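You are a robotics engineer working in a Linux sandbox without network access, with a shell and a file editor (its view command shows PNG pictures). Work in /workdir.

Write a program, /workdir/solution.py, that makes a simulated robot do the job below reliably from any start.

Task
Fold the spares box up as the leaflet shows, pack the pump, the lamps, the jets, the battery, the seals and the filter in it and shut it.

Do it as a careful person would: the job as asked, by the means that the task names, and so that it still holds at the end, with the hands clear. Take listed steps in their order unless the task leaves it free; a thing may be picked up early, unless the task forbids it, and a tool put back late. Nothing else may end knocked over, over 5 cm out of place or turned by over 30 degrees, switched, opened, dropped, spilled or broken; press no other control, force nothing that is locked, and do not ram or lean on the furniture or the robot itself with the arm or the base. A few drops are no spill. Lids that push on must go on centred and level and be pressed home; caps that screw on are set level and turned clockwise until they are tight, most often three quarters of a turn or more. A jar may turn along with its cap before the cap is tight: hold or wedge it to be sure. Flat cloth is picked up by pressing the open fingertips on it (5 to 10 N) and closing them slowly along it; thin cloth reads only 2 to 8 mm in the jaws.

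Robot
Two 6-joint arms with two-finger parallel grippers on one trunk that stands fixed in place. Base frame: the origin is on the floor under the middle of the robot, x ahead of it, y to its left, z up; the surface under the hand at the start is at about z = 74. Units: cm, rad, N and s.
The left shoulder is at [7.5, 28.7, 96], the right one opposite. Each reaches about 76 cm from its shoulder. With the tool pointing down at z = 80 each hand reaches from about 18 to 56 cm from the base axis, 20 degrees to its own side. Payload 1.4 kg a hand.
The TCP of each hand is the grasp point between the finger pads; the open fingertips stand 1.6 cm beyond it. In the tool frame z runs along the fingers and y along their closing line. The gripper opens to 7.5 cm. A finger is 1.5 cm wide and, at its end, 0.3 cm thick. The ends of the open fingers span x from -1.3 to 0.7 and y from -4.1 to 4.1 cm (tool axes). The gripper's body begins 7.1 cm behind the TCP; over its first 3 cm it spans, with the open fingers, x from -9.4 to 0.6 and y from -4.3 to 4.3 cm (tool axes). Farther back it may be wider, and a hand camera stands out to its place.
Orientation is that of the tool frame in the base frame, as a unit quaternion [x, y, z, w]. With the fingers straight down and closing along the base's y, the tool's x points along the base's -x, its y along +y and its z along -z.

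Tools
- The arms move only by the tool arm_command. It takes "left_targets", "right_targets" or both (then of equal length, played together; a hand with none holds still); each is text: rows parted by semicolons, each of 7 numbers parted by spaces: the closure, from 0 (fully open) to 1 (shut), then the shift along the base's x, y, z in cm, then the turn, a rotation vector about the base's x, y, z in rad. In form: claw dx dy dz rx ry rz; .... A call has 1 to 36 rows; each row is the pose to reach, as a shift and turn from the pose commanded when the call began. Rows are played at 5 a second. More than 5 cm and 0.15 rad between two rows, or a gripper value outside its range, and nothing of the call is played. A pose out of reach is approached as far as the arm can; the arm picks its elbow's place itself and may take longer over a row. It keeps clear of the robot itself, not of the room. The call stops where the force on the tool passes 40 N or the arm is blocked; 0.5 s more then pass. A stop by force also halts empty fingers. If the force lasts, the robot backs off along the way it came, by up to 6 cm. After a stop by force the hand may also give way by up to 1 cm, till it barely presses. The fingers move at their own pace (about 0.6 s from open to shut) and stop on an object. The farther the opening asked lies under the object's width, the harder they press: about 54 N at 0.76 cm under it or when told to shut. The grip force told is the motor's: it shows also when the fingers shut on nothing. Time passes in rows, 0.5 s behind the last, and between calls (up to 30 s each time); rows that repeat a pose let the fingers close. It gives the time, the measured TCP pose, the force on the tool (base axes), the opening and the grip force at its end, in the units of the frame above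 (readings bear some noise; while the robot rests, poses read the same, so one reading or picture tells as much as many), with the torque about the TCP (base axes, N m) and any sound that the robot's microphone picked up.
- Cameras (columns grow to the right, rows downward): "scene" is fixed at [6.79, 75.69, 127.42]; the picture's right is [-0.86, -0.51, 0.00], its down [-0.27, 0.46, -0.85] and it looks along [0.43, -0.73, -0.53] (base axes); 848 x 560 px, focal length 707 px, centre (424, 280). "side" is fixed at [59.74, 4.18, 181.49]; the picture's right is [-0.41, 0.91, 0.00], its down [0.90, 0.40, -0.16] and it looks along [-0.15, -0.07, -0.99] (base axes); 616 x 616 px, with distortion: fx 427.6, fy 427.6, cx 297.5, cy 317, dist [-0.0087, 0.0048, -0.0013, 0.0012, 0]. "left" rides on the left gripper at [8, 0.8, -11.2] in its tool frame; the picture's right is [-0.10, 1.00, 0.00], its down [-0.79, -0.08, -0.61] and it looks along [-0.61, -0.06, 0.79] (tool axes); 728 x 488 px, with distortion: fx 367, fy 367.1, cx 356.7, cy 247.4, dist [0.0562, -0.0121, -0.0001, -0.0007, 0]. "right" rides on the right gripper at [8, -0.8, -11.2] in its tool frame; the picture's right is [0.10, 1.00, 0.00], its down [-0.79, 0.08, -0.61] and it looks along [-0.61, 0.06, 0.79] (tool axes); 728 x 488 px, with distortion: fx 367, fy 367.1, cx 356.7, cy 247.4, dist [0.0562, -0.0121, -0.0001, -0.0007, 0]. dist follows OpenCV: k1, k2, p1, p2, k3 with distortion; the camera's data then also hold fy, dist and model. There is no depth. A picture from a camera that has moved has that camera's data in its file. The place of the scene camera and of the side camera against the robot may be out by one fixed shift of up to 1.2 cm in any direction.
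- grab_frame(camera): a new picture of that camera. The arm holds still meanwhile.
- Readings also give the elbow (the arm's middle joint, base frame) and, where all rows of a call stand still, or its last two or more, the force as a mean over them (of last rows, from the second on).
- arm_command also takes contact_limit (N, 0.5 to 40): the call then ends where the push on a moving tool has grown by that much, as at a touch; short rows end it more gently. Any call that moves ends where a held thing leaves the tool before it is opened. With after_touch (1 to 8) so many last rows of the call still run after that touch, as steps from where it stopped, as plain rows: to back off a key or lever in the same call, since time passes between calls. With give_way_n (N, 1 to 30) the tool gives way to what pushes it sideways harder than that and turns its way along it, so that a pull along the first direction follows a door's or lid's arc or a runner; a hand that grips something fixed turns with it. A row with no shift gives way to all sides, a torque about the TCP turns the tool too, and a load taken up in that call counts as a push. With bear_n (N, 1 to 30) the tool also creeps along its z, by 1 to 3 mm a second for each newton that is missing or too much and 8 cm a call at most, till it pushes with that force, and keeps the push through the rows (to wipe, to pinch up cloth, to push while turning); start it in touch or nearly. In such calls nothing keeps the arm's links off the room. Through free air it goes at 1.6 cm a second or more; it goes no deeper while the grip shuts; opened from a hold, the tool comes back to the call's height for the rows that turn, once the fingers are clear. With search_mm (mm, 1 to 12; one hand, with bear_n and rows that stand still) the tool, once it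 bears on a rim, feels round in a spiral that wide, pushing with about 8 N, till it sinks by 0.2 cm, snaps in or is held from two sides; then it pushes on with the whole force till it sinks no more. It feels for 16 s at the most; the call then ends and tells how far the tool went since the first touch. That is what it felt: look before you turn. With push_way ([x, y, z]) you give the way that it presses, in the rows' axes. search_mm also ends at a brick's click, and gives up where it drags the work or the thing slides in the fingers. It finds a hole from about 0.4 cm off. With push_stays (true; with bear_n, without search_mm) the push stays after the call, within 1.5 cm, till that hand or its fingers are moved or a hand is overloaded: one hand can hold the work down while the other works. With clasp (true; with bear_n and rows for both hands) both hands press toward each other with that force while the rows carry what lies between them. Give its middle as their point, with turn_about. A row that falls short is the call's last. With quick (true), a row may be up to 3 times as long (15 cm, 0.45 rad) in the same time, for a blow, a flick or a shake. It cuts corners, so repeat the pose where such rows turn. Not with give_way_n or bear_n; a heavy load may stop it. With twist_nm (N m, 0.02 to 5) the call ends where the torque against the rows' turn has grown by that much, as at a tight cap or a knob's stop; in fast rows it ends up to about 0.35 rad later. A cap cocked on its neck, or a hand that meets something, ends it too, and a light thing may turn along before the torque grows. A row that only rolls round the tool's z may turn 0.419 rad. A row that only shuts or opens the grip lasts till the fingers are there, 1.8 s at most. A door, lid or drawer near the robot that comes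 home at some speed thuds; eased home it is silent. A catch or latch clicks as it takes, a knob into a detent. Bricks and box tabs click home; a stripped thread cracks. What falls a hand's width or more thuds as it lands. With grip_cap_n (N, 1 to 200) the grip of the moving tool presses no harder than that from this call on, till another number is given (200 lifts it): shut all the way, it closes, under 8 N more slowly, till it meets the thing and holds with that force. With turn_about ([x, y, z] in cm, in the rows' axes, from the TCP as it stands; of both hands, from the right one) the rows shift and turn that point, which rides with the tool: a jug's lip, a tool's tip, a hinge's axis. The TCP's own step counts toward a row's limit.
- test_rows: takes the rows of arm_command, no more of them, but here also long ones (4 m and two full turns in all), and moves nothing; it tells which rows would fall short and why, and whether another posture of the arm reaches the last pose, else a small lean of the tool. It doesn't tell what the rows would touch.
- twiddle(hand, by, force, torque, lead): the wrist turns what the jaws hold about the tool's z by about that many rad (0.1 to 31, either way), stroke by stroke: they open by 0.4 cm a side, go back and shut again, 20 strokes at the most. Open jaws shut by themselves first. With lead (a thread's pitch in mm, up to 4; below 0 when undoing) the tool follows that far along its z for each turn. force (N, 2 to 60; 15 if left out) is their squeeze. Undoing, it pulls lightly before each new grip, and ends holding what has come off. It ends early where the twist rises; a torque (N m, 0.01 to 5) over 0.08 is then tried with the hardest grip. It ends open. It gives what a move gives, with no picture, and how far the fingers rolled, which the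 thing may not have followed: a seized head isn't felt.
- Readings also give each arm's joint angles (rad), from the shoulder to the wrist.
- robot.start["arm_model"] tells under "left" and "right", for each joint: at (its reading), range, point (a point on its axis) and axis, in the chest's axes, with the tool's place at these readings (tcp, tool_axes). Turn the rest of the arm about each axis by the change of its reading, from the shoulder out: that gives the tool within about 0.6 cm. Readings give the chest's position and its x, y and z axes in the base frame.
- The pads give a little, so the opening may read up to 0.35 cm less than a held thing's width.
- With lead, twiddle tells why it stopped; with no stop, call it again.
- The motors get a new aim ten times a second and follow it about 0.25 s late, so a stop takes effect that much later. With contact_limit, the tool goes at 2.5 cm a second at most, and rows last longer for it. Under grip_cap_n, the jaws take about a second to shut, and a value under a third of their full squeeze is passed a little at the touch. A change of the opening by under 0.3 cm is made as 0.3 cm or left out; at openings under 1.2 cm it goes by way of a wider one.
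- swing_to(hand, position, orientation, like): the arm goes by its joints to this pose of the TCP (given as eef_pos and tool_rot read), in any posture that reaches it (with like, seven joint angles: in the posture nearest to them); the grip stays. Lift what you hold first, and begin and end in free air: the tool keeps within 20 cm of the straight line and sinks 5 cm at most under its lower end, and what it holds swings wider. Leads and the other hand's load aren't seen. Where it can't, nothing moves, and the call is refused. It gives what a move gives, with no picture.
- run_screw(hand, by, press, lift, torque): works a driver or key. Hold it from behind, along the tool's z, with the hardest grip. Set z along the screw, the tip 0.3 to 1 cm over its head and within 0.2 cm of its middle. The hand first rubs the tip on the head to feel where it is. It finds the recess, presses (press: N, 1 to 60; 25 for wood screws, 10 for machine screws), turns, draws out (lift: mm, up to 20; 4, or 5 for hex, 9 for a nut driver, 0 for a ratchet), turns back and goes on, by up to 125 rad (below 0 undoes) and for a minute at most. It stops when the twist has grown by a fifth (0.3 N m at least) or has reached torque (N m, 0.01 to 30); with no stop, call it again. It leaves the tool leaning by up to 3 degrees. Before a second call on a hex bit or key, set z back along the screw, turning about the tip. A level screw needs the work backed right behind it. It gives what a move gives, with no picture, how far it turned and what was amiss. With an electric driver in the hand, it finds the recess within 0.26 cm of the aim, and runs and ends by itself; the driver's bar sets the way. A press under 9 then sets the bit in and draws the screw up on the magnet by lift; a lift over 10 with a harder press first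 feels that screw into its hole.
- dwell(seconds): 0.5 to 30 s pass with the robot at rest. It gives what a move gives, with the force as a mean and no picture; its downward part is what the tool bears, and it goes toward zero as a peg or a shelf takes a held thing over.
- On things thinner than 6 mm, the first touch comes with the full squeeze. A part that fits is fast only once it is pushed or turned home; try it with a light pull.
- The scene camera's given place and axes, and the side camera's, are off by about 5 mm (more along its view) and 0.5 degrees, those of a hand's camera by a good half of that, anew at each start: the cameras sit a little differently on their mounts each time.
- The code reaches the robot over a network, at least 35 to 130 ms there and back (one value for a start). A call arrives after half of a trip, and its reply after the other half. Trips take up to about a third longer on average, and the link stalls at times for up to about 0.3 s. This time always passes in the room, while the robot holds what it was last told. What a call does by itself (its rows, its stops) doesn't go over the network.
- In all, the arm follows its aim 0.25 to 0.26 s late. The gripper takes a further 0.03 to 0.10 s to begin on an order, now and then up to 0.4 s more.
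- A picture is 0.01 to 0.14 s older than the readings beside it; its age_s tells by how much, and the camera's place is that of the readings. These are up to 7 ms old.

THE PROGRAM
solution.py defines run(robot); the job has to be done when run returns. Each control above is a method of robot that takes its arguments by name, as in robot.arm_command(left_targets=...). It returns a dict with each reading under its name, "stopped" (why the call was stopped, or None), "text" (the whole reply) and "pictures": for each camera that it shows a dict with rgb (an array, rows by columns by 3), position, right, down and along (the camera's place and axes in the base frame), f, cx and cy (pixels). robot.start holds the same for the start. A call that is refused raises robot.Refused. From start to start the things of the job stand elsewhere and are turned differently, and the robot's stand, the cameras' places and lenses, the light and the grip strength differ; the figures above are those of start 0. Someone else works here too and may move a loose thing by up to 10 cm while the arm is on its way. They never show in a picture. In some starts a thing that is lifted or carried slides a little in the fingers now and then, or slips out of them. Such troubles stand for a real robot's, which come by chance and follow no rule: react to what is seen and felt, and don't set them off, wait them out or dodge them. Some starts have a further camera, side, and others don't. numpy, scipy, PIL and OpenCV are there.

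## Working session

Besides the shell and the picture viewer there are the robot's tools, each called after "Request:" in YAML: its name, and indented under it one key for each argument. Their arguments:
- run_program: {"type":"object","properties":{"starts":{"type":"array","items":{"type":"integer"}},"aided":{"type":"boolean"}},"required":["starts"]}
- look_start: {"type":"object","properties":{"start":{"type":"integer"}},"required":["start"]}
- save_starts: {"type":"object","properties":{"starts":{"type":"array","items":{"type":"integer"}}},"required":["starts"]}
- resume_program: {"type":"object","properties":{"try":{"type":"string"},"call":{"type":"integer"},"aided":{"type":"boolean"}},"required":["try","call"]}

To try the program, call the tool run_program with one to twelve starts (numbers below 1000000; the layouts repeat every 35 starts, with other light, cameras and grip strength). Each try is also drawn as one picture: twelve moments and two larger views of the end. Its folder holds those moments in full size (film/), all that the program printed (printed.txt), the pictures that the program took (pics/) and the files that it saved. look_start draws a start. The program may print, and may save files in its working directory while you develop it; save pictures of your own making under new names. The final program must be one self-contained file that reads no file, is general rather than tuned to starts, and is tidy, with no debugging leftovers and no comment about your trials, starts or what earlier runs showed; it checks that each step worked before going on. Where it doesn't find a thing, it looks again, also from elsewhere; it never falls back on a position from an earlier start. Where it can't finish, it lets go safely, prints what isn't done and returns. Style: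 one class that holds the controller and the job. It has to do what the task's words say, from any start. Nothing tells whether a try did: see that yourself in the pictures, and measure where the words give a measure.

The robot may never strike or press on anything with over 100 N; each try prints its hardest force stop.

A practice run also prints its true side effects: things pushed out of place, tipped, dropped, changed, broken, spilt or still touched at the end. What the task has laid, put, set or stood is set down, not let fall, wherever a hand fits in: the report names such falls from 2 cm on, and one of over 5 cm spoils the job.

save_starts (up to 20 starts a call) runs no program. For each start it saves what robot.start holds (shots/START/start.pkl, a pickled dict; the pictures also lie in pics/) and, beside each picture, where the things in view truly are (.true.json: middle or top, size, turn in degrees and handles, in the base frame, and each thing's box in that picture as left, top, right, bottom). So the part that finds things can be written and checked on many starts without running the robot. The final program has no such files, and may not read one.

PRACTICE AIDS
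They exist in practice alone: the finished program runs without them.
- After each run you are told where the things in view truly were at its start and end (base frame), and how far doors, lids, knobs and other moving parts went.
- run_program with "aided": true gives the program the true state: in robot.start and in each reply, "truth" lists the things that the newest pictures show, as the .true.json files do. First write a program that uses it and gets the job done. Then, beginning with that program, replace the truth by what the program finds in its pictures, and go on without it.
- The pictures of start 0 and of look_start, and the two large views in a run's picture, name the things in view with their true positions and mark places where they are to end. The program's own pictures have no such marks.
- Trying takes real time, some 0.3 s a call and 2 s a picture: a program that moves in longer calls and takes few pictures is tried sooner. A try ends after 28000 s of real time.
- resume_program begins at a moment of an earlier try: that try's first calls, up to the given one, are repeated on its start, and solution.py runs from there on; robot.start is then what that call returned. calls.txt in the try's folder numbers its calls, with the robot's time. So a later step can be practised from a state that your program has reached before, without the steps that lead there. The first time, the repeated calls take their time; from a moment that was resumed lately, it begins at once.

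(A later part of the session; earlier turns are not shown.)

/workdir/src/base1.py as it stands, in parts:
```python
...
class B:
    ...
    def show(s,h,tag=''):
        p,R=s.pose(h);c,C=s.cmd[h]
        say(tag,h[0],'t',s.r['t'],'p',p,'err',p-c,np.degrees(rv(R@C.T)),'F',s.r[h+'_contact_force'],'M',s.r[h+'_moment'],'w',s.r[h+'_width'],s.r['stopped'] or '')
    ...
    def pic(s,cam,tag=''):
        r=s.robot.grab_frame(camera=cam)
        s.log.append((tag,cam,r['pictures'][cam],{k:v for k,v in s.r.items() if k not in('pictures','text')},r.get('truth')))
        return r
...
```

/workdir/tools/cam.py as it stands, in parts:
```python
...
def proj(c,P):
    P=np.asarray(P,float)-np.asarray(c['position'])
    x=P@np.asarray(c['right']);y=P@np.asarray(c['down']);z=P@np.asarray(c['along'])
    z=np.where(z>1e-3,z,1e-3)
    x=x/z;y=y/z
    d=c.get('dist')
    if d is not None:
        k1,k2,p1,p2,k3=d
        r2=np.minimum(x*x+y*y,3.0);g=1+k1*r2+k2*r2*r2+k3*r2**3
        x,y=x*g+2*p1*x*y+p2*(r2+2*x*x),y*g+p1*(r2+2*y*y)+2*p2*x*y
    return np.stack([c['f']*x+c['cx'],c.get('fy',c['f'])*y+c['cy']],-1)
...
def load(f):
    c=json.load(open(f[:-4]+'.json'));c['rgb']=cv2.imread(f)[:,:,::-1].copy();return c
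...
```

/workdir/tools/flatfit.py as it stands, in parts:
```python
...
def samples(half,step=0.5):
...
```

View /workdir/tmp/a.png

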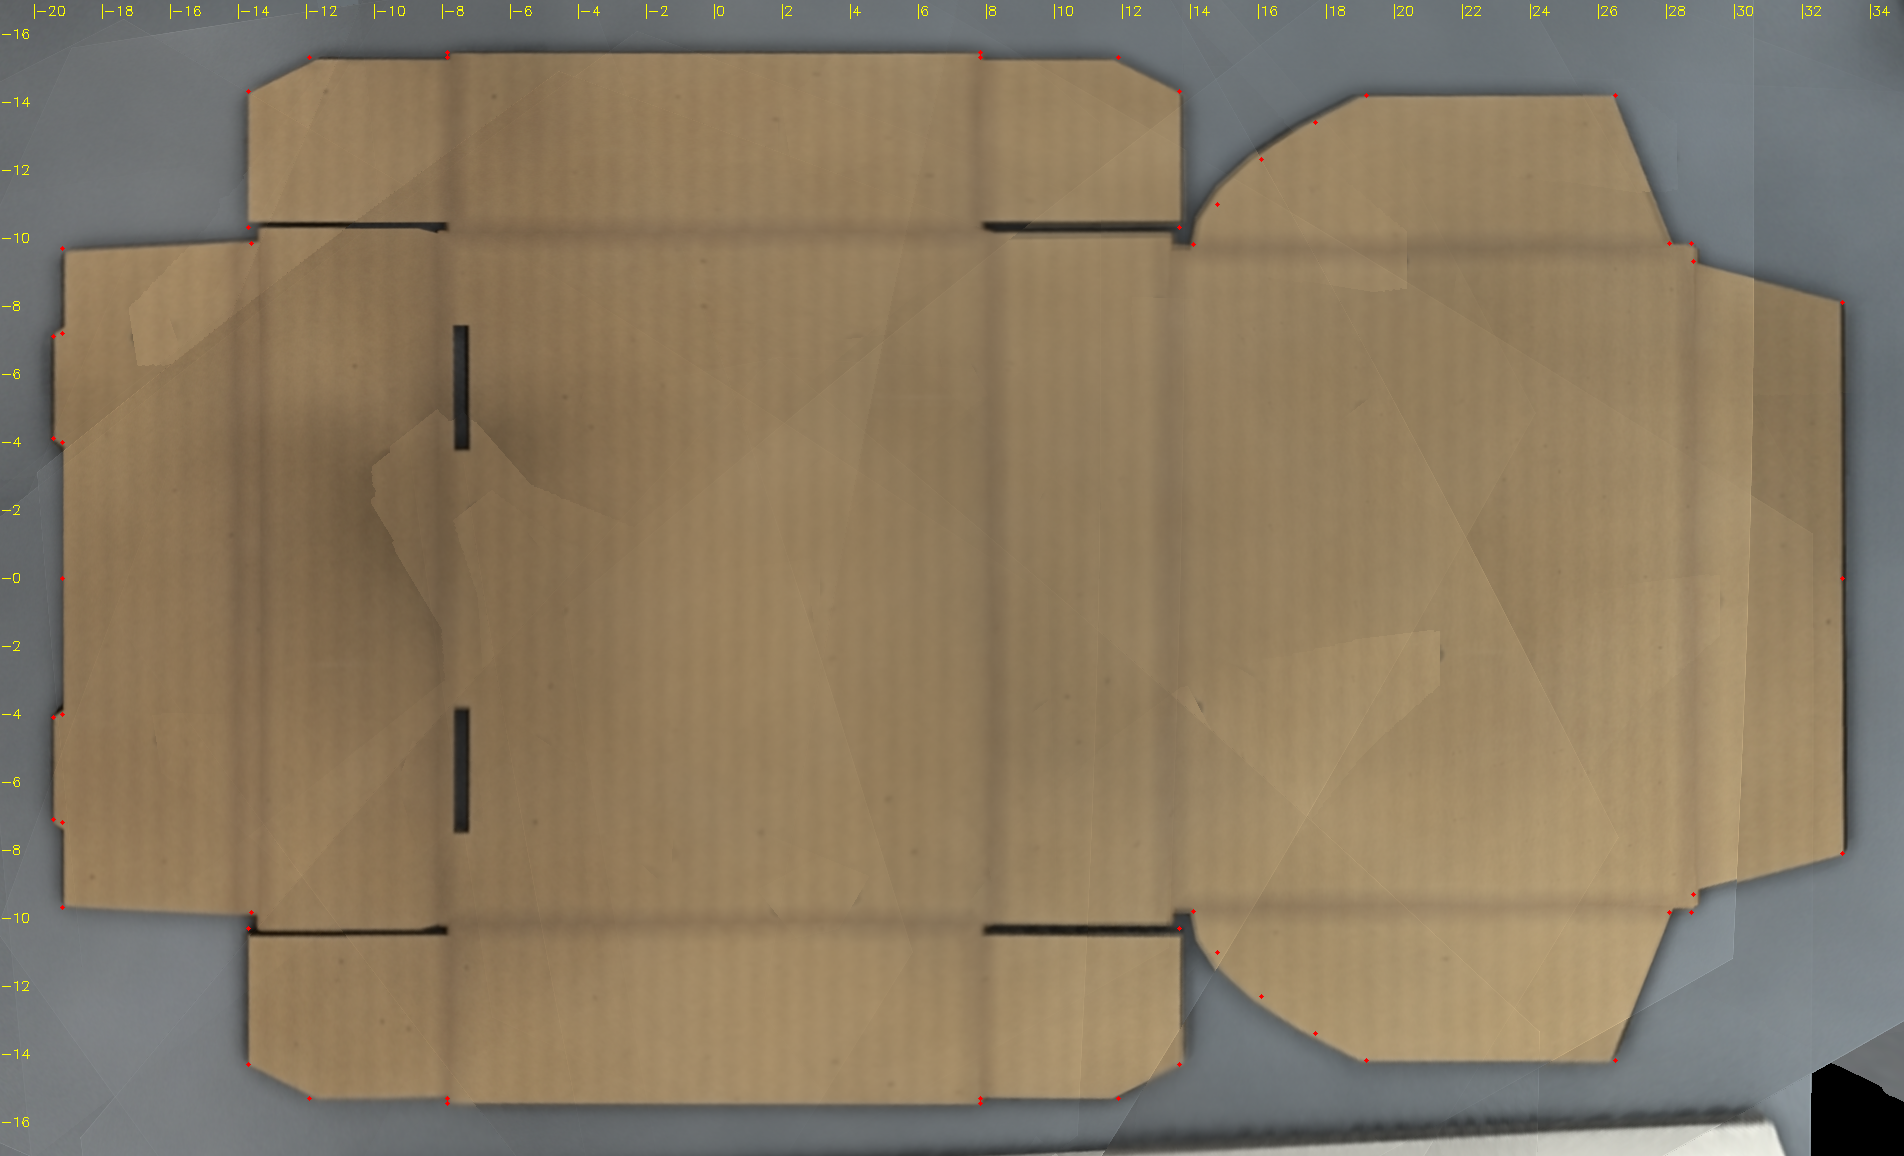

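```bash
cd /workdir; cat > src/a_head.py <<'EOF'
"""Fold the spares box as its leaflet shows, pack the six cartons in it and shut it.

Lengths are in cm, angles in degrees unless they are joint angles, poses are 4 x 4 matrices.
The box frame has its origin on the table under the middle of the box's floor, X across the
blank and Y toward the lid.
"""
import cv2
import numpy as np
from scipy.ndimage import gaussian_filter, map_coordinates
from scipy.optimize import least_squares
from scipy.spatial.transform import Rotation

HANDS = ("left", "right")
JOINTS = [0, 1, 3, 4, 5, 6]
TABLE = 74.0
CARD = 0.3
OPENING = 7.5
DOWN = np.diag([-1.0, 1.0, -1.0])
TIP = np.array([0.0, 0.0, 1.5])


def _symmetric(half):
    return half + [(-x, y) for x, y in reversed(half)]


def _blank():
    """name: (parent, a point of the crease, the crease's axis, the flat outline)"""
    panels = {
        "floor": (None, (0, 0), (1, 0), _symmetric([(10.15, -8.15), (10.15, 8.15)])),
        "front": ("floor", (0, -8.15), (-1, 0), _symmetric([(10.3, -13.47), (10.3, -8.15)])),
        "top": ("front", (0, -13.47), (-1, 0), _symmetric([(9.9, -14.15), (9.9, -13.47)])),
        "inner": ("top", (0, -14.15), (-1, 0), _symmetric([(9.66, -19.15), (9.88, -14.15)])),
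        "back": ("floor", (0, 8.15), (1, 0), _symmetric([(10.15, 8.15), (10.15, 13.46)])),
        "lid": ("back", (0, 13.46), (1, 0), _symmetric([(9.75, 13.46), (9.75, 28.76)])),
        "flap": ("lid", (0, 28.76), (1, 0), _symmetric([(9.24, 28.76), (8.1, 33.2)])),
    }
    ear = [(10.47, 7.83), (15.27, 7.83), (15.27, 11.85), (14.27, 13.72), (10.47, 13.72)]
    wing = [(9.75, 14.1), (10.6, 14.2), (11.5, 14.75), (12.45, 16.0), (13.45, 17.55),
            (14.2, 19.0), (14.2, 26.5), (9.75, 28.2)]
    side = [(10.15, -7.83), (15.45, -7.83), (15.45, 7.83), (10.15, 7.83)]
    for s in (1, -1):
        panels["side", s] = ("floor", (s * 10.15, 0), (0, -s), [(s * x, y) for x, y in side])
        panels["wing", s] = ("lid", (s * 9.75, 0), (0, -s), [(s * x, y) for x, y in wing])
        for name, e in (("front ear", -1), ("back ear", 1)):
            panels[name, s] = (("side", s), (0, e * 7.83), (e, 0), [(s * x, e * y) for x, y in ear])
    return panels


PANELS = _blank()
CREASES = [name for name in PANELS if name != "floor"]


class Unfinished(Exception):
    """A step could not be done."""


def unit(v):
    return np.asarray(v, float) / np.linalg.norm(v)


def spin(vector):
    """The rotation matrix of a rotation vector in rad."""
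    angle = np.linalg.norm(vector)
    if angle < 1e-12:
        return np.eye(3)
    x, y, z = np.asarray(vector) / angle
    k = np.array([[0, -z, y], [z, 0, -x], [-y, x, 0]])
    return np.eye(3) + np.sin(angle) * k + (1 - np.cos(angle)) * k @ k


def rot(axis, degrees):
    return spin(np.eye(3)["xyz".index(axis)] * np.radians(degrees))


def turn_of(matrix):
    return Rotation.from_matrix(matrix[:3, :3]).as_rotvec()


def pose(position=(0, 0, 0), rotation=np.eye(3), point=(0, 0, 0)):
    """The pose with this rotation that puts its own point at position."""
    result = np.eye(4)
    result[:3, :3] = rotation
    result[:3, 3] = np.asarray(position, float) - rotation @ np.asarray(point, float)
    return result


def about(centre, step):
    """A shift step[:3] and a turn step[3:] about centre."""
    return pose(centre + np.asarray(step[:3]), spin(step[3:]), centre)


def apply(frame, points):
    return np.asarray(points, float) @ frame[:3, :3].T + frame[:3, 3]


def inverse(frame):
    return pose((0, 0, 0), frame[:3, :3].T, frame[:3, 3])


def gap(a, b):
    """The shift and turn that lead from pose b to pose a."""
    return np.r_[a[:3, 3] - b[:3, 3], turn_of(a[:3, :3] @ b[:3, :3].T)]


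def blend(a, b, share):
    step = gap(b, a) * share
    return pose(a[:3, 3] + step[:3], spin(step[3:]) @ a[:3, :3])


def wrap(degrees, period=360.0):
    return (degrees + period / 2) % period - period / 2


def heading(frame):
    return np.degrees(np.arctan2(frame[1, 0], frame[0, 0]))


def cuboid(xs, ys, zs):
    return np.array([(x, y, z) for x in xs for y in ys for z in zs], float)


def gripper_parts(width):
    """Convex lumps of the gripper in the tool frame."""
    parts = [cuboid((-9.5, 0.7), (-4.4, 4.4), (-7.9, -5.6)), cuboid((-7.3, -1.5), (-2.9, 2.9), (-20, -7.9))]
    for s in (1, -1):
        def slab(x, thick, z):
            return cuboid((x, 0.65), (s * width / 2, s * (width / 2 + thick)), (z,))
        parts.append(np.vstack([slab(-0.8, 0.3, 1.6), slab(-3.4, 0.85, -1.0)]))
        parts.append(np.vstack([slab(-3.4, 0.85, -1.0), slab(-6.3, 1.8, -3.5)]))
        parts.append(np.vstack([slab(-6.3, 1.8, -3.5), slab(-9.6, 2.5, -4.8), slab(-9.6, 2.5, -6.0)]))
    return parts + [cuboid((-2, 9.5), (-1.6, 1.6), (-12.7, -9.7))]


def panel_frames(box, folds):
    """Where each panel's flat outline is carried by the creases."""
    frames = {}
    for name, (parent, point, axis, _) in PANELS.items():
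        if parent is None:
            frames[name] = box
        else:
            turn = np.radians(folds[name]) * np.array([*axis, 0.0])
            frames[name] = frames[parent] @ about(np.array([*point, CARD / 2]), np.r_[0, 0, 0, turn])
    return frames


def within(outline, points, margin=0.0):
    """Which points lie in a convex outline that is grown by margin."""
    corners = np.asarray(outline, float)
    along = np.roll(corners, -1, 0) - corners
    normals = np.c_[along[:, 1], -along[:, 0]] / np.linalg.norm(along, axis=1)[:, None]
    normals *= np.sign(((corners - corners.mean(0)) * normals).sum(1))[:, None]
    return (points[..., :2] @ normals.T - (corners * normals).sum(1) < margin).all(-1)


def project(view, points):
    x, y, z = np.moveaxis(apply(inverse(view["pose"]), points), -1, 0)
    z = np.maximum(z, 0.05)
    x, y = x / z, y / z
    k1, k2, p1, p2, k3 = view["dist"]
    r2 = np.minimum(x * x + y * y, 3.0)
    gain = 1 + r2 * (k1 + r2 * (k2 + r2 * k3))
    x, y = (x * gain + 2 * p1 * x * y + p2 * (r2 + 2 * x * x),
            y * gain + 2 * p2 * x * y + p1 * (r2 + 2 * y * y))
    return np.stack([view["fx"] * x + view["cx"], view["fy"] * y + view["cy"]], -1)


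def sample(image, pixels, outside=0.0):
    return map_coordinates(image, [pixels[..., 1], pixels[..., 0]], order=1, cval=outside)


def peak(scores, offsets):
    """The place and height of each row's maximum, between the samples."""
    rows = np.arange(len(scores))
    best = np.clip(scores.argmax(1), 1, scores.shape[1] - 2)
    a, b, c = scores[rows, best - 1], scores[rows, best], scores[rows, best + 1]
    share = np.clip(0.5 * (a - c) / np.minimum(a - 2 * b + c, -1e-6), -1, 1)
    return offsets[best] + share * (offsets[1] - offsets[0]), b


def _edge_samples():
    """Points along the panels' borders: panel, place, outward normal, the crease that lies there."""
    rows = []
    for index, (name, (_, _, _, outline)) in enumerate(PANELS.items()):
        corners = np.array(outline, float)
        for a, b in zip(corners, np.roll(corners, -1, 0)):
            length = np.linalg.norm(b - a)
            if length < 1.0:
                continue
            normal = unit([b[1] - a[1], a[0] - b[0]])
            normal *= np.sign(normal @ (a - corners.mean(0)))
            crease = -1
            for k, other in enumerate(CREASES):
                parent, point, axis, _ = PANELS[other]
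                off = [abs((c[0] - point[0]) * axis[1] - (c[1] - point[1]) * axis[0]) for c in (a, b)]
                if name in (other, parent) and max(off) < 0.05:
                    crease = k
            for share in np.linspace(0.35 / length, 1 - 0.35 / length, max(2, int(length / 0.6))):
                place = a + share * (b - a)
                tab = name == "inner" and normal[1] < -0.9
                if tab and min(abs(abs(place[0]) - 3.95), abs(abs(place[0]) - 7.25)) < 0.4:
                    continue
                place[1] -= 0.28 * (tab and 4 < abs(place[0]) < 7.2)
                rows.append([index, *place, *normal, crease])
    for x in np.r_[np.arange(4.2, 7.1, 0.4), -np.arange(4.2, 7.1, 0.4)]:
        rows += [[0, x, -7.68, 0, 1, -2], [0, x, -7.22, 0, -1, -2]]
    return np.array(rows)


EDGES = _edge_samples()
EOF
cat > src/b_arm.py <<'EOF'


class SparesBoxJob:
    """The controller of both arms, their cameras, and the job."""

    def __init__(self, robot):
        self.robot = robot
        self.reading = start = robot.start
        chest = pose(start["chest position"], Rotation.from_matrix(np.array(start["chest axes"]).T).as_matrix())
        self.chain, self.mount, self.command = {}, {}, {}
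        for hand in HANDS:
            model = start["arm_model"][hand]
            axes = np.array(model["axis"])[JOINTS] @ chest[:3, :3].T
            self.chain[hand] = {
                "at": np.array(model["at"])[JOINTS],
                "range": np.array(model["range"])[JOINTS],
                "points": apply(chest, np.array(model["point"])[JOINTS]),
                "axes": axes / np.linalg.norm(axes, axis=1)[:, None],
                "tool": chest @ pose(model["tcp"], Rotation.from_matrix(np.array(model["tool_axes"]).T).as_matrix()),
            }
            self.command[hand] = self.chain[hand]["tool"]
            self.mount[hand] = inverse(self.command[hand]) @ self.camera_pose(start["pictures"][hand])
        self.closure = {hand: 1 - start[hand + "_width"] / OPENING for hand in HANDS}
        self.fixed = [name for name in ("scene", "side") if name in start["pictures"]]
        self.arm_error = {hand: np.zeros(9) for hand in HANDS}
        self.lens_error = {name: np.eye(4) for name in (*HANDS, *self.fixed)}
        self.drift = {hand: np.eye(4) for hand in HANDS}
        self.box = np.eye(4)
        self.folds = dict.fromkeys(CREASES, 0.0)
        self.mirror = 1
        self.fore, self.aft = "right", "left"

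    # ---------------------------------------------------------------- kinematics

    def forward(self, hand, joints):
        """The tool's pose, and a point and the axis of each joint."""
        chain, frame, points, axes = self.chain[hand], np.eye(4), [], []
        for point, axis, angle in zip(chain["points"], chain["axes"], joints - chain["at"]):
            points.append(apply(frame, point))
            axes.append(frame[:3, :3] @ axis)
            frame = frame @ pose(point, spin(axis * angle), point)
        return frame @ chain["tool"], np.array(points), np.array(axes)

    def solve(self, hand, target, joints):
        """Joint angles for a pose, and by how much they miss it."""
        weights = np.array([1, 1, 1, 20, 20, 20.0])
        for _ in range(60):
            tool, points, axes = self.forward(hand, joints)
            miss = gap(target, tool) * weights
            if np.linalg.norm(miss) < 2e-3:
                break
            slope = np.vstack([np.cross(axes, tool[:3, 3] - points).T, axes.T]) * weights[:, None]
            step = np.linalg.solve(slope.T @ slope + 0.5 * np.eye(6), slope.T @ miss)
            before = joints
            joints = np.clip(joints + step / max(1.0, abs(step).max() / 0.3), *self.chain[hand]["range"].T)
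            if abs(joints - before).max() < 1e-5:
                break
        return joints, np.linalg.norm(miss)

    def joint_error(self, hand, joints, error=None):
        """How far the links stand from the motors' readings: a fixed offset and a sag under their weight."""
        error = self.arm_error[hand] if error is None else error
        tool, points, axes = self.forward(hand, joints)
        masses = np.array([points[2], points[3], apply(tool, (-4, 0, -12))])
        result = error[:6].copy()
        for k in (1, 2, 3):
            result[k] += error[5 + k] * np.cross(masses[k - 1:] - points[k], (0, 0, -0.01)).sum(0) @ axes[k]
        return result

    def joints(self, hand):
        return np.array(self.reading[hand + "_joint angles"])[JOINTS]

    def real(self, hand, joints=None):
        """Where the tool truly is at these readings."""
        joints = self.joints(hand) if joints is None else joints
        return self.drift[hand] @ self.forward(hand, joints + self.joint_error(hand, joints))[0]

    def aim(self, hand):
        """Where the tool would truly be if it kept to its command."""
        return self.real(hand, self.solve(hand, self.command[hand], self.joints(hand))[0])

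    def motor_angles(self, hand, target, seed):
        """Readings at which the tool is truly at target, or None where that is not well within reach."""
        links, miss = self.solve(hand, inverse(self.drift[hand]) @ target, seed)
        joints = links - self.joint_error(hand, links - self.arm_error[hand][:6])
        low, high = self.chain[hand]["range"].T
        if miss > 0.05 or joints[2] < 0.42 or (joints < low + 0.02).any() or (joints > high - 0.02).any():
            return None
        return joints

    def reaches(self, hand, target):
        return self.motor_angles(hand, target, np.array([0.3, 0.7, 1.4, 0.8, 1.57, 0.0])) is not None

    # ---------------------------------------------------------------- motion

    def rows(self, hand, path, step):
        """Commands and closures along a path of true poses; a number in it sets the closure."""
        here, joints, closure, rows = self.aim(hand), self.joints(hand), self.closure[hand], []
        for target in path:
            if np.isscalar(target):
                closure = target
                continue
            way = gap(target, here)
            count = int(np.ceil(max(1, np.linalg.norm(way[:3]) / step, np.linalg.norm(way[3:]) / min(0.125, 0.06 * step))))
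            for k in range(1, count + 1):
                joints = self.motor_angles(hand, blend(here, target, k / count), joints)
                if joints is None:
                    raise Unfinished(f"the {hand} hand can't reach {np.round(target[:3, 3])}")
                rows.append((self.forward(hand, joints)[0], closure))
            here = target
        if not rows or np.isscalar(path[-1]):
            rows += [(rows[-1][0] if rows else self.command[hand], closure)] * 2
        return rows

    def play(self, rows, **options):
        """Play rows of one hand or both; tells whether they were stopped."""
        length = max(map(len, rows.values()))
        rows = {hand: part + part[-1:] * (length - len(part)) for hand, part in rows.items()}
        for first in range(0, length, 36):
            texts = {}
            for hand, part in rows.items():
                texts[hand + "_targets"] = ";".join(
                    " ".join(f"{value:.4f}" for value in (np.clip(closure, 0, 1), *gap(target, self.command[hand])))
                    for target, closure in part[first:first + 36])
            self.reading = self.robot.arm_command(**texts, **options)
            for hand, part in rows.items():
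                line = [self.command[hand]] + [target for target, _ in part[first:first + 36]]
                self.command[hand], self.closure[hand] = part[first:first + 36][-1]
                if self.reading["stopped"]:
                    tool = self.forward(hand, self.joints(hand))[0]
                    places = [blend(a, b, share) for a, b in zip(line, line[1:]) for share in np.linspace(0, 1, 11)]
                    self.command[hand] = min(places, key=lambda place: np.linalg.norm(gap(place, tool) * (1, 1, 1, 5, 5, 5)))
            if self.reading["stopped"]:
                return True
        return False

    def move(self, hand, *path, step=3.5, **options):
        return self.play({hand: self.rows(hand, path, step)}, **options)

    def move_both(self, paths, step=3.5, **options):
        return self.play({hand: self.rows(hand, path, step) for hand, path in paths.items()}, **options)

    def shifted(self, target, shift):
        return pose(shift) @ target

    def settle(self, hand, target, tolerance=0.15, axes=(1, 1, 1)):
        """Make up for the joints' friction until the fingertips are at target."""
        for _ in range(3):
            miss = (apply(target, TIP) - apply(self.real(hand), TIP)) * axes
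            if np.linalg.norm(miss) < tolerance or np.linalg.norm(miss) > 1.5:
                break
            self.move(hand, self.shifted(self.aim(hand), miss))
EOF
cat > src/c_see.py <<'EOF'

    # ---------------------------------------------------------------- pictures

    @staticmethod
    def camera_pose(picture):
        axes = np.array([picture["right"], picture["down"], picture["along"]], float).T
        return pose(picture["position"], Rotation.from_matrix(axes).as_matrix())

    def view(self, camera, picture=None):
        """A new picture, with the camera's true pose and a mask of what the robot doesn't hide."""
        if picture is None:
            picture = self.robot.grab_frame(camera=camera)["pictures"][camera]
        rgb = np.asarray(picture["rgb"], np.float32)
        smooth = gaussian_filter(rgb, (0.7, 0.7, 0))
        view = {"camera": camera, "rgb": rgb, "fx": picture["f"], "fy": picture.get("fy", picture["f"]),
                "cx": picture["cx"], "cy": picture["cy"], "dist": picture.get("dist", np.zeros(5)),
                "warm": smooth[..., 0] - smooth[..., 2], "light": smooth.mean(2),
                "tint": np.log((smooth[..., 0] + 6) / (smooth[..., 2] + 6)), "told": self.camera_pose(picture)}
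        if camera in HANDS:
            view["joints"] = self.solve(camera, view["told"] @ inverse(self.mount[camera]), self.joints(camera))[0]
        self.place(view)
        view["clear"] = self.unhidden(view)
        return view

    def place(self, view):
        camera = view["camera"]
        if camera in HANDS:
            view["pose"] = self.real(camera, view["joints"]) @ self.mount[camera] @ self.lens_error[camera]
        else:
            view["pose"] = view["told"] @ self.lens_error[camera]

    def unhidden(self, view):
        lumps = [cuboid((-6, 16.6), (-41, 41), (84, 92))]
        for hand in HANDS:
            own = hand == view["camera"]
            joints = view["joints"] if own else self.joints(hand)
            parts = gripper_parts(self.reading[hand + "_width"])
            lumps += [apply(self.real(hand, joints), part) for part in (parts[:-1] if own else parts)]
            _, points, axes = self.forward(hand, joints)
            links = [*points[:5], points[4] + 6 * axes[4] * (1 if hand == "right" else -1)]
            ball = cuboid((-3, 3), (-3, 3), (-3, 3))
            lumps += [np.vstack([a + ball, b + ball]) for a, b in zip(links, links[1:]) if not own]
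        hidden = np.zeros(view["light"].shape, np.uint8)
        for lump in lumps:
            points = (lump[:, None, None] + np.linspace(0, 1, 5)[:, None] * (lump[None] - lump[:, None])[:, :, None])
            points = points.reshape(-1, 3)
            points = points[apply(inverse(view["pose"]), points)[:, 2] > 1.0]
            if len(points) > 2:
                pixels = np.clip(project(view, points), -3000, 3000).astype(np.int32)
                cv2.fillConvexPoly(hidden, cv2.convexHull(pixels), 1)
        hidden = cv2.dilate(hidden, np.ones((11, 11) if view["camera"] in HANDS else (5, 5)))
        return (hidden == 0).astype(np.float32)

    def fit_fingers(self, view):
        """Set a hand camera's place right by the outline of its open fingers."""
        hand = view["camera"]
        half = self.reading[hand + "_width"] / 2
        points, normals = [], []
        for s in (1, -1):
            for z in np.linspace(-4.9, 1.0, 24):
                thick = np.interp(z, (-5.3, -1.2, 0.0, 1.2), (2.45, 0.82, 0.56, 0.33))
                points.append((0.6, s * (half + thick), z))
                normals.append((0, s, 0.4 if z < -1.2 else 0.2))
            points += [(0.3, s * (half + 0.12), 1.58)] * 4
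            normals += [(0.7, 0, 0.7)] * 4
        points, normals = np.array(points), np.array(normals)
        level = np.log(view["light"] + 10)

        def seen(step, places):
            return project({**view, "pose": self.mount[hand] @ about(np.zeros(3), step)}, places)

        step, spread = np.zeros(6), np.array([0.2, 0.2, 0.2, 0.004, 0.004, 0.004])
        for reach in (24, 14, 7, 4):
            pixels = seen(step, points)
            outward = seen(step, points + 0.05 * normals) - pixels
            outward /= np.linalg.norm(outward, axis=1)[:, None]
            offsets = np.arange(-reach - 2, reach + 2.1, 0.5)
            line = pixels[:, None] + offsets[:, None] * outward[:, None]
            values = sample(view["light"], line)
            found, _ = peak(values[:, 4:] - values[:, :-4], offsets[2:-2])
            targets = pixels + found[:, None] * outward
            good = sample(level, targets + 3 * outward) - sample(level, targets - 3 * outward) > 0.4
            step = least_squares(lambda x: np.r_[((seen(x, points) - targets) * outward).sum(1)[good] / (reach / 4),
                                                 x / spread], step, loss="soft_l1", x_scale=spread).x
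        self.lens_error[hand] = about(np.zeros(3), step)
        return good.sum()

    # ---------------------------------------------------------------- the box in pictures

    def covered(self, frames, eye, points, margin):
        """For each point: whether card lies before it, and whether its ray meets card at all."""
        before, met = np.zeros(len(points), bool), np.zeros(len(points), bool)
        for name, frame in frames.items():
            back = inverse(frame)
            start, ends = apply(back, eye), apply(back, points)
            rise = ends[:, 2] - start[2]
            share = (CARD / 2 - start[2]) / np.where(abs(rise) < 1e-9, 1e-9, rise)
            hit = within(PANELS[name][3], start + share[:, None] * (ends - start), margin) & (share > 0)
            met |= hit
            before |= hit & ((1 - share) * np.linalg.norm(ends - start, axis=1) > 0.25)
        return before, met

    def outline(self, view, box, folds):
        """The edges of the box that this view should show."""
        frames = panel_frames(box, folds)
        stack = np.array(list(frames.values()))[EDGES[:, 0].astype(int)]
        eye = view["pose"][:3, 3]
        middle = np.einsum("nij,nj->ni", stack[:, :3], np.c_[EDGES[:, 1:3], np.tile((CARD / 2, 1), (len(EDGES), 1))])
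        outward = np.einsum("nij,nj->ni", stack[:, :3, :2], EDGES[:, 3:5])
        rays = (eye - middle) / np.linalg.norm(eye - middle, axis=1)[:, None]
        facing = (rays * stack[:, :3, 2]).sum(1)
        crease = EDGES[:, 5].astype(int)
        bend = np.where(crease >= 0, np.array([folds[name] for name in CREASES])[crease], 0.0)
        points = middle + (np.sign(facing) * CARD / 2)[:, None] * stack[:, :3, 2]
        points -= (np.sign(facing) * CARD / 2 * np.tan(np.radians(np.clip(bend, 0, 100) / 2)))[:, None] * outward
        pixels = project(view, points)
        along = project(view, points + 0.05 * np.cross(outward, stack[:, :3, 2])) - pixels
        normals = np.c_[along[:, 1], -along[:, 0]] / (np.linalg.norm(along, axis=1)[:, None] + 1e-9)
        normals *= np.sign((normals * (project(view, points + 0.05 * outward) - pixels)).sum(1))[:, None]
        keep = (abs(facing) > 0.13) & ((crease < 0) | (bend > 35)) & (sample(view["clear"], pixels) > 0.99)
        keep &= apply(inverse(view["pose"]), points)[:, 2] > 3
        keep[keep] = ~self.covered(frames, eye, points[keep], 0.1)[0]
        sideways = outward - (outward * rays).sum(1)[:, None] * rays
        beside = points + 0.55 * sideways / np.linalg.norm(sideways, axis=1)[:, None]
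        free = ~self.covered(frames, eye, beside[keep], 0.0)[1] | (crease[keep] == -2)
        return {"panel": EDGES[keep, 0].astype(int), "local": np.einsum("nji,nj->ni", stack[keep, :3, :3], points[keep] - stack[keep, :3, 3]),
                "pixels": pixels[keep], "normals": normals[keep], "free": free, "cut": crease[keep] < 0,
                "slot": crease[keep] == -2}

    def edge_strength(self, view, edges, reach):
        """How much each place along the edges' normals looks like the end of a card face."""
        offsets = np.arange(-reach - 3, reach + 3.1, 0.5)
        line = edges["pixels"][:, None] + offsets[:, None] * edges["normals"][:, None]
        warm, light, tint, clear = (sample(view[key], line) for key in ("warm", "light", "tint", "clear"))
        inner, outer = slice(4, -8), slice(8, -4)
        drop = (warm[:, inner] - warm[:, outer]) / (np.maximum(warm[:, :-12], 0) + 15)
        change = (light[:, inner] - light[:, outer]) / (light[:, :-12] + 15)
        shade = np.where(edges["cut"][:, None], np.maximum(change, -0.7 * change), abs(change))
        strength = np.where(edges["free"][:, None], drop, 2 * shade)
        strength *= (tint[:, :-12] > 0.22) & (clear[:, :-12] > 0.99) & (clear[:, 12:] > 0.99)
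        return strength, offsets[6:-6]

    def fit_box(self, views, box, folds, box_spread, fold_spread, view_spread, reaches=(24, 14, 8, 5, 3)):
        """Fit the box's pose, its creases and the views' poses to the edges in the pictures.

        The spreads tell how far each may be off. Returns the box, the folds, the information
        matrix of all unknowns and the share of the expected edges that were found."""
        size = 6 + len(CREASES)
        spread = np.r_[box_spread, np.radians([fold_spread.get(name, 1.0) for name in CREASES]),
                       np.concatenate([view_spread(view) for view in views])]
        carries = np.zeros((len(PANELS), len(CREASES)), bool)
        for index, name in enumerate(PANELS):
            while name != "floor":
                carries[index, CREASES.index(name)] = True
                name = PANELS[name][0]
        total, folds = np.zeros(len(spread)), dict(folds)
        for reach in reaches:
            found = []
            for view in views:
                edges = self.outline(view, box, folds)
                near = reach if view["camera"] in HANDS else max(2, round(reach / 3))
                strength, offsets = self.edge_strength(view, edges, near)
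                offset, height = peak(np.minimum(strength, 0.6 + 0.1 * strength) * (1 - 0.3 * (offsets / near) ** 2), offsets)
                edges["targets"] = edges["pixels"] + offset[:, None] * edges["normals"]
                edges["trust"] = np.where(edges["free"], 1.0 * (height > 0.2), 0.35 * (height > 0.13))
                edges["trust"] *= ~edges["slot"] | (reach <= 5)
                edges["scale"] = max(0.6, near / 5)
                found.append(edges)
            for _ in range(3):
                frames = panel_frames(box, folds)
                stack = np.array(list(frames.values()))
                pivots = np.array([apply(frames[name], (*PANELS[name][1], CARD / 2)) for name in CREASES])
                axes = np.array([frames[name][:3, :2] @ PANELS[name][2] for name in CREASES])
                normal, pull, hits, expected = np.diag(spread ** -2.0), total / spread ** 2, 0, 1
                for k, (view, edges) in enumerate(zip(views, found)):
                    frame = stack[edges["panel"]]
                    points = np.einsum("nij,nj->ni", frame[:, :3, :3], edges["local"]) + frame[:, :3, 3]
                    pixels = project(view, points)
                    miss = ((pixels - edges["targets"]) * edges["normals"]).sum(1)
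                    grade = np.stack([((project(view, points + 0.01 * axis) - pixels) * edges["normals"]).sum(1) / 0.01
                                      for axis in np.eye(3)], 1)
                    slope = np.zeros((len(points), len(spread)))
                    slope[:, :6] = np.c_[grade, np.cross(points - box[:3, 3], grade)]
                    slope[:, 6:size] = (np.cross(axes, points[:, None] - pivots) * grade[:, None]).sum(2) * carries[edges["panel"]]
                    slope[:, size + 6 * k:size + 6 * k + 6] = -np.c_[grade, np.cross(points - self.pivot(view), grade)]
                    weight = edges["trust"] / (1 + (miss / edges["scale"]) ** 2) / (2.5 * edges["scale"]) ** 2
                    normal += slope.T @ (slope * weight[:, None])
                    pull += slope.T @ (weight * miss)
                    hits += (edges["free"] & (edges["trust"] > 0) & (abs(miss) < 1.5)).sum()
                    expected += edges["free"].sum()
                step = -np.linalg.solve(normal, pull)
                total += step
                box = about(box[:3, 3], step[:6]) @ box
                folds = {name: folds[name] + np.degrees(step[6 + k]) for k, name in enumerate(CREASES)}
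                for k, view in enumerate(views):
                    view["pose"] = about(self.pivot(view), step[size + 6 * k:size + 6 * k + 6]) @ view["pose"]
        return {"box": box, "folds": folds, "information": normal, "share": hits / expected, "hits": hits}

    def pivot(self, view):
        """The point about which a view's pose is least sure to turn: a hand's TCP, or the camera."""
        if view["camera"] in HANDS:
            return (view["pose"] @ inverse(self.mount[view["camera"]]))[:3, 3]
        return view["pose"][:3, 3]

    # ---------------------------------------------------------------- finding the blank, calibration

    def top_view(self, view, key, grid):
        pixels = project(view, grid)
        seen = (sample(view["clear"], pixels) > 0.99) & (apply(inverse(view["pose"]), grid)[..., 2] > 1)
        return sample(view[key], pixels), seen

    def find_blank(self, views):
        """The flat blank's rough pose: its shape is slid and turned over the card-coloured places."""
        cell = 0.75
        xs, ys = np.arange(-15, 105, cell), np.arange(-75, 75, cell)
        grid = np.stack([*np.meshgrid(xs, ys, indexing="ij"), np.full((len(xs), len(ys)), TABLE + CARD)], -1)
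        votes = np.zeros(grid.shape[:2], np.float32)
        for view in views:
            tint, seen = self.top_view(view, "tint", grid)
            votes += seen * np.clip((tint - 0.27) / 0.12, -1, 1) * (tint < 0.95)
        span = np.arange(-49, 50) * cell
        local = np.stack([*np.meshgrid(span, span, indexing="ij"), np.zeros((99, 99))], -1)
        best = (-np.inf, None)
        for yaw in range(0, 360, 3):
            points = local @ rot("z", yaw)
            shape = np.any([within(panel[3], points, 0.2) for panel in PANELS.values()], 0).astype(np.float32)
            scores = cv2.matchTemplate(votes, shape, cv2.TM_CCORR)
            i, j = np.unravel_index(scores.argmax(), scores.shape)
            if scores[i, j] / shape.sum() > best[0]:
                best = (scores[i, j] / shape.sum(), pose((xs[i + 49], ys[j + 49], TABLE), rot("z", yaw)))
        return best[1] if best[0] > 0.35 else None

    def locate_view(self, view, box, spread):
        """A view's pose against the flat blank, with its information matrix."""
        view = dict(view)
        fit = self.fit_box([view], box, self.folds, np.full(6, 1e-5), dict.fromkeys(CREASES, 0.01),
                           lambda _: spread, reaches=(60, 45, 30, 20, 12, 7, 4, 3, 3))
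        if fit["share"] < 0.55 or fit["hits"] < 50:
            return None
        return {**view, "in box": inverse(box) @ view["pose"], "information": fit["information"][-6:, -6:]}

    def calibrate(self, sightings):
        """Find the arms' and the fixed cameras' errors, and the blank's pose, from views of the blank."""
        spread = np.r_[5, 5, 0.2, np.tile(np.r_[np.full(6, 0.03), 0.02, 0.02, 0.03], 2),
                       np.tile([0.9, 0.9, 0.9, 0.008, 0.008, 0.008], len(self.fixed))]
        first = self.box
        for hand in HANDS:
            self.drift[hand] = np.eye(4)
        roots = []
        for view in sightings:
            play = np.r_[np.full(3, 0.12), np.full(3, 0.004)] if view["camera"] in HANDS else np.full(6, 1e-4)
            roots.append(np.linalg.cholesky(np.linalg.inv(np.linalg.inv(view["information"]) + np.diag(play ** 2))).T)

        def residuals(x):
            self.box = about(first[:3, 3], np.r_[x[:2], 0, 0, 0, x[2]]) @ first
            for k, hand in enumerate(HANDS):
                self.arm_error[hand] = x[3 + 9 * k:12 + 9 * k]
            for k, camera in enumerate(self.fixed):
                self.lens_error[camera] = about(np.zeros(3), x[21 + 6 * k:27 + 6 * k])
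            result = [x / spread]
            for view, root in zip(sightings, roots):
                self.place(view)
                measured = {**view, "pose": self.box @ view["in box"]}
                result.append(root @ np.r_[self.pivot(measured) - self.pivot(view), gap(measured["pose"], view["pose"])[3:]])
            return np.concatenate(result)

        best = least_squares(residuals, np.zeros(len(spread)), x_scale=spread, loss="soft_l1", f_scale=2.0, max_nfev=12)
        return residuals(best.x)[len(spread):].reshape(-1, 6)
EOF
cat > tools/t1.py <<'EOF'
import sys,time; sys.path.insert(0,'tools')
from cam import start,truth,pickle,glob
exec(''.join(open(f).read() for f in ['src/a_head.py','src/b_arm.py','src/c_see.py']))
np.set_printoptions(precision=2,suppress=True,linewidth=170)
class R:
    def __init__(s,st): s.start=st
if __name__=='__main__':
  s=start(1);J=SparesBoxJob(R(s))
  t=time.time();V=[J.view(c,s['pictures'][c]) for c in s['pictures']];print(time.time()-t)
  J.box=J.find_blank(V);print(J.box[:3,3],heading(J.box),time.time()-t)
  log=pickle.load(open('runs/007_start1/log.pkl','rb'));S=[]
  for tag,cam,c,r,tr in log:
    J.reading=r
    if cam in HANDS and r[cam+'_width']>7:
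        v=J.view(cam,c);n=J.fit_fingers(v);g=gap(J.lens_error[cam],np.eye(4));print(cam,n,J.mount[cam][:3,:3]@g[:3],np.degrees(g[3:]))
  for tag,cam,c,r,tr in log:
    J.reading=r;v=J.view(cam,c);t=time.time()
    a=J.locate_view(v,J.box,np.array([1,1,1,.05,.05,.05]))
    print(cam,a is not None,round(time.time()-t,2),end='; ')
    if a:S.append(a)
  t=time.time();print(J.calibrate(S).std(1),time.time()-t)
  print(J.box[:3,3],heading(J.box),{h:np.degrees(J.arm_error[h]) for h in HANDS})
EOF
python3 tools/t1.py
```

```text
0.10944819450378418
[42.75 -1.5  74.  ] 0.0 0.6745879650115967
right 52 [ 0.23 -0.01  0.13] [-0.48  0.01  0.1 ]
right 48 [ 0.29 -0.02  0.16] [0.   0.05 0.11]
right 48 [ 0.33 -0.03  0.38] [-1.12  0.02  0.08]
right 44 [ 0.36 -0.02  0.48] [-1.11  0.01 -0.01]
right 46 [ 0.32 -0.03  0.37] [-0.95  0.03  0.08]
right 52 [ 0.25 -0.03 -0.08] [-0.11  0.    0.07]
right 47 [ 0.45 -0.04  0.54] [-1.94  0.01  0.03]
right 56 [ 0.19 -0.06 -0.04] [-0.52  0.07 -0.24]
right 48 [ 0.44 -0.04  0.52] [-1.94  0.02  0.08]
right 52 [ 0.21 -0.01  0.02] [-0.23 -0.    0.06]
right 45 [ 0.32 -0.02  0.12] [0.08 0.06 0.13]
left 52 [ 0.11  0.06 -0.09] [ 0.21  0.02 -0.04]
left 38 [0.2  0.03 0.83] [-0.27  0.04  0.08]
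left 54 [ 0.02  0.09 -0.22] [ 0.21 -0.05  0.12]
left 42 [0.31 0.06 0.85] [-1.27  0.03  0.07]
left 52 [ 0.05  0.06 -0.15] [0.22 0.04 0.02]
left 56 [-0.01  0.07 -0.22] [0.3  0.01 0.2 ]
left 52 [0.   0.05 0.59] [-0.95  0.09  0.12]
left 52 [ 0.07  0.07 -0.18] [ 0.11  0.03 -0.02]
left 51 [ 0.09  0.06 -0.15] [0.17 0.05 0.02]
left 56 [-0.08  0.04  0.17] [-0.14  0.08  0.07]
left 51 [-0.06  0.04  0.46] [-0.52  0.09  0.11]
left 43 [0.29 0.06 0.15] [0.19 0.02 0.06]
right True 0.09; right True 0.1; right True 0.08; right True 0.08; right True 0.07; right True 0.07; right True 0.09; right True 0.07; right True 0.08; right True 0.08; right True 0.08; right True 0.08; right False 0.06; left True 0.11; left True 0.09; left True 0.07; left True 0.07; left True 0.06; left True 0.08; left True 0.09; left True 0.07; left True 0.07; left True 0.08; left True 0.07; left True 0.06; scene True 0.08; side True 0.08; [0.47 0.65 0.75 0.89 1.02 0.45 0.96 0.54 1.53 0.53 0.86 0.58 1.18 0.85 0.59 1.01 0.77 0.62 1.72 0.55 1.05 0.86 1.09 1.45 0.57 1.11] 2.733206272125244
[43.65 -0.84 74.  ] -1.1073126771826267 {'left': array([-1.37, -0.23,  0.52,  0.85, -0.39,  1.88,  0.36, -0.01,  0.86]), 'right': array([ 1.91, -2.33,  1.51, -3.32,  1.04,  1.08,  1.06,  0.53,  0.38])}
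```

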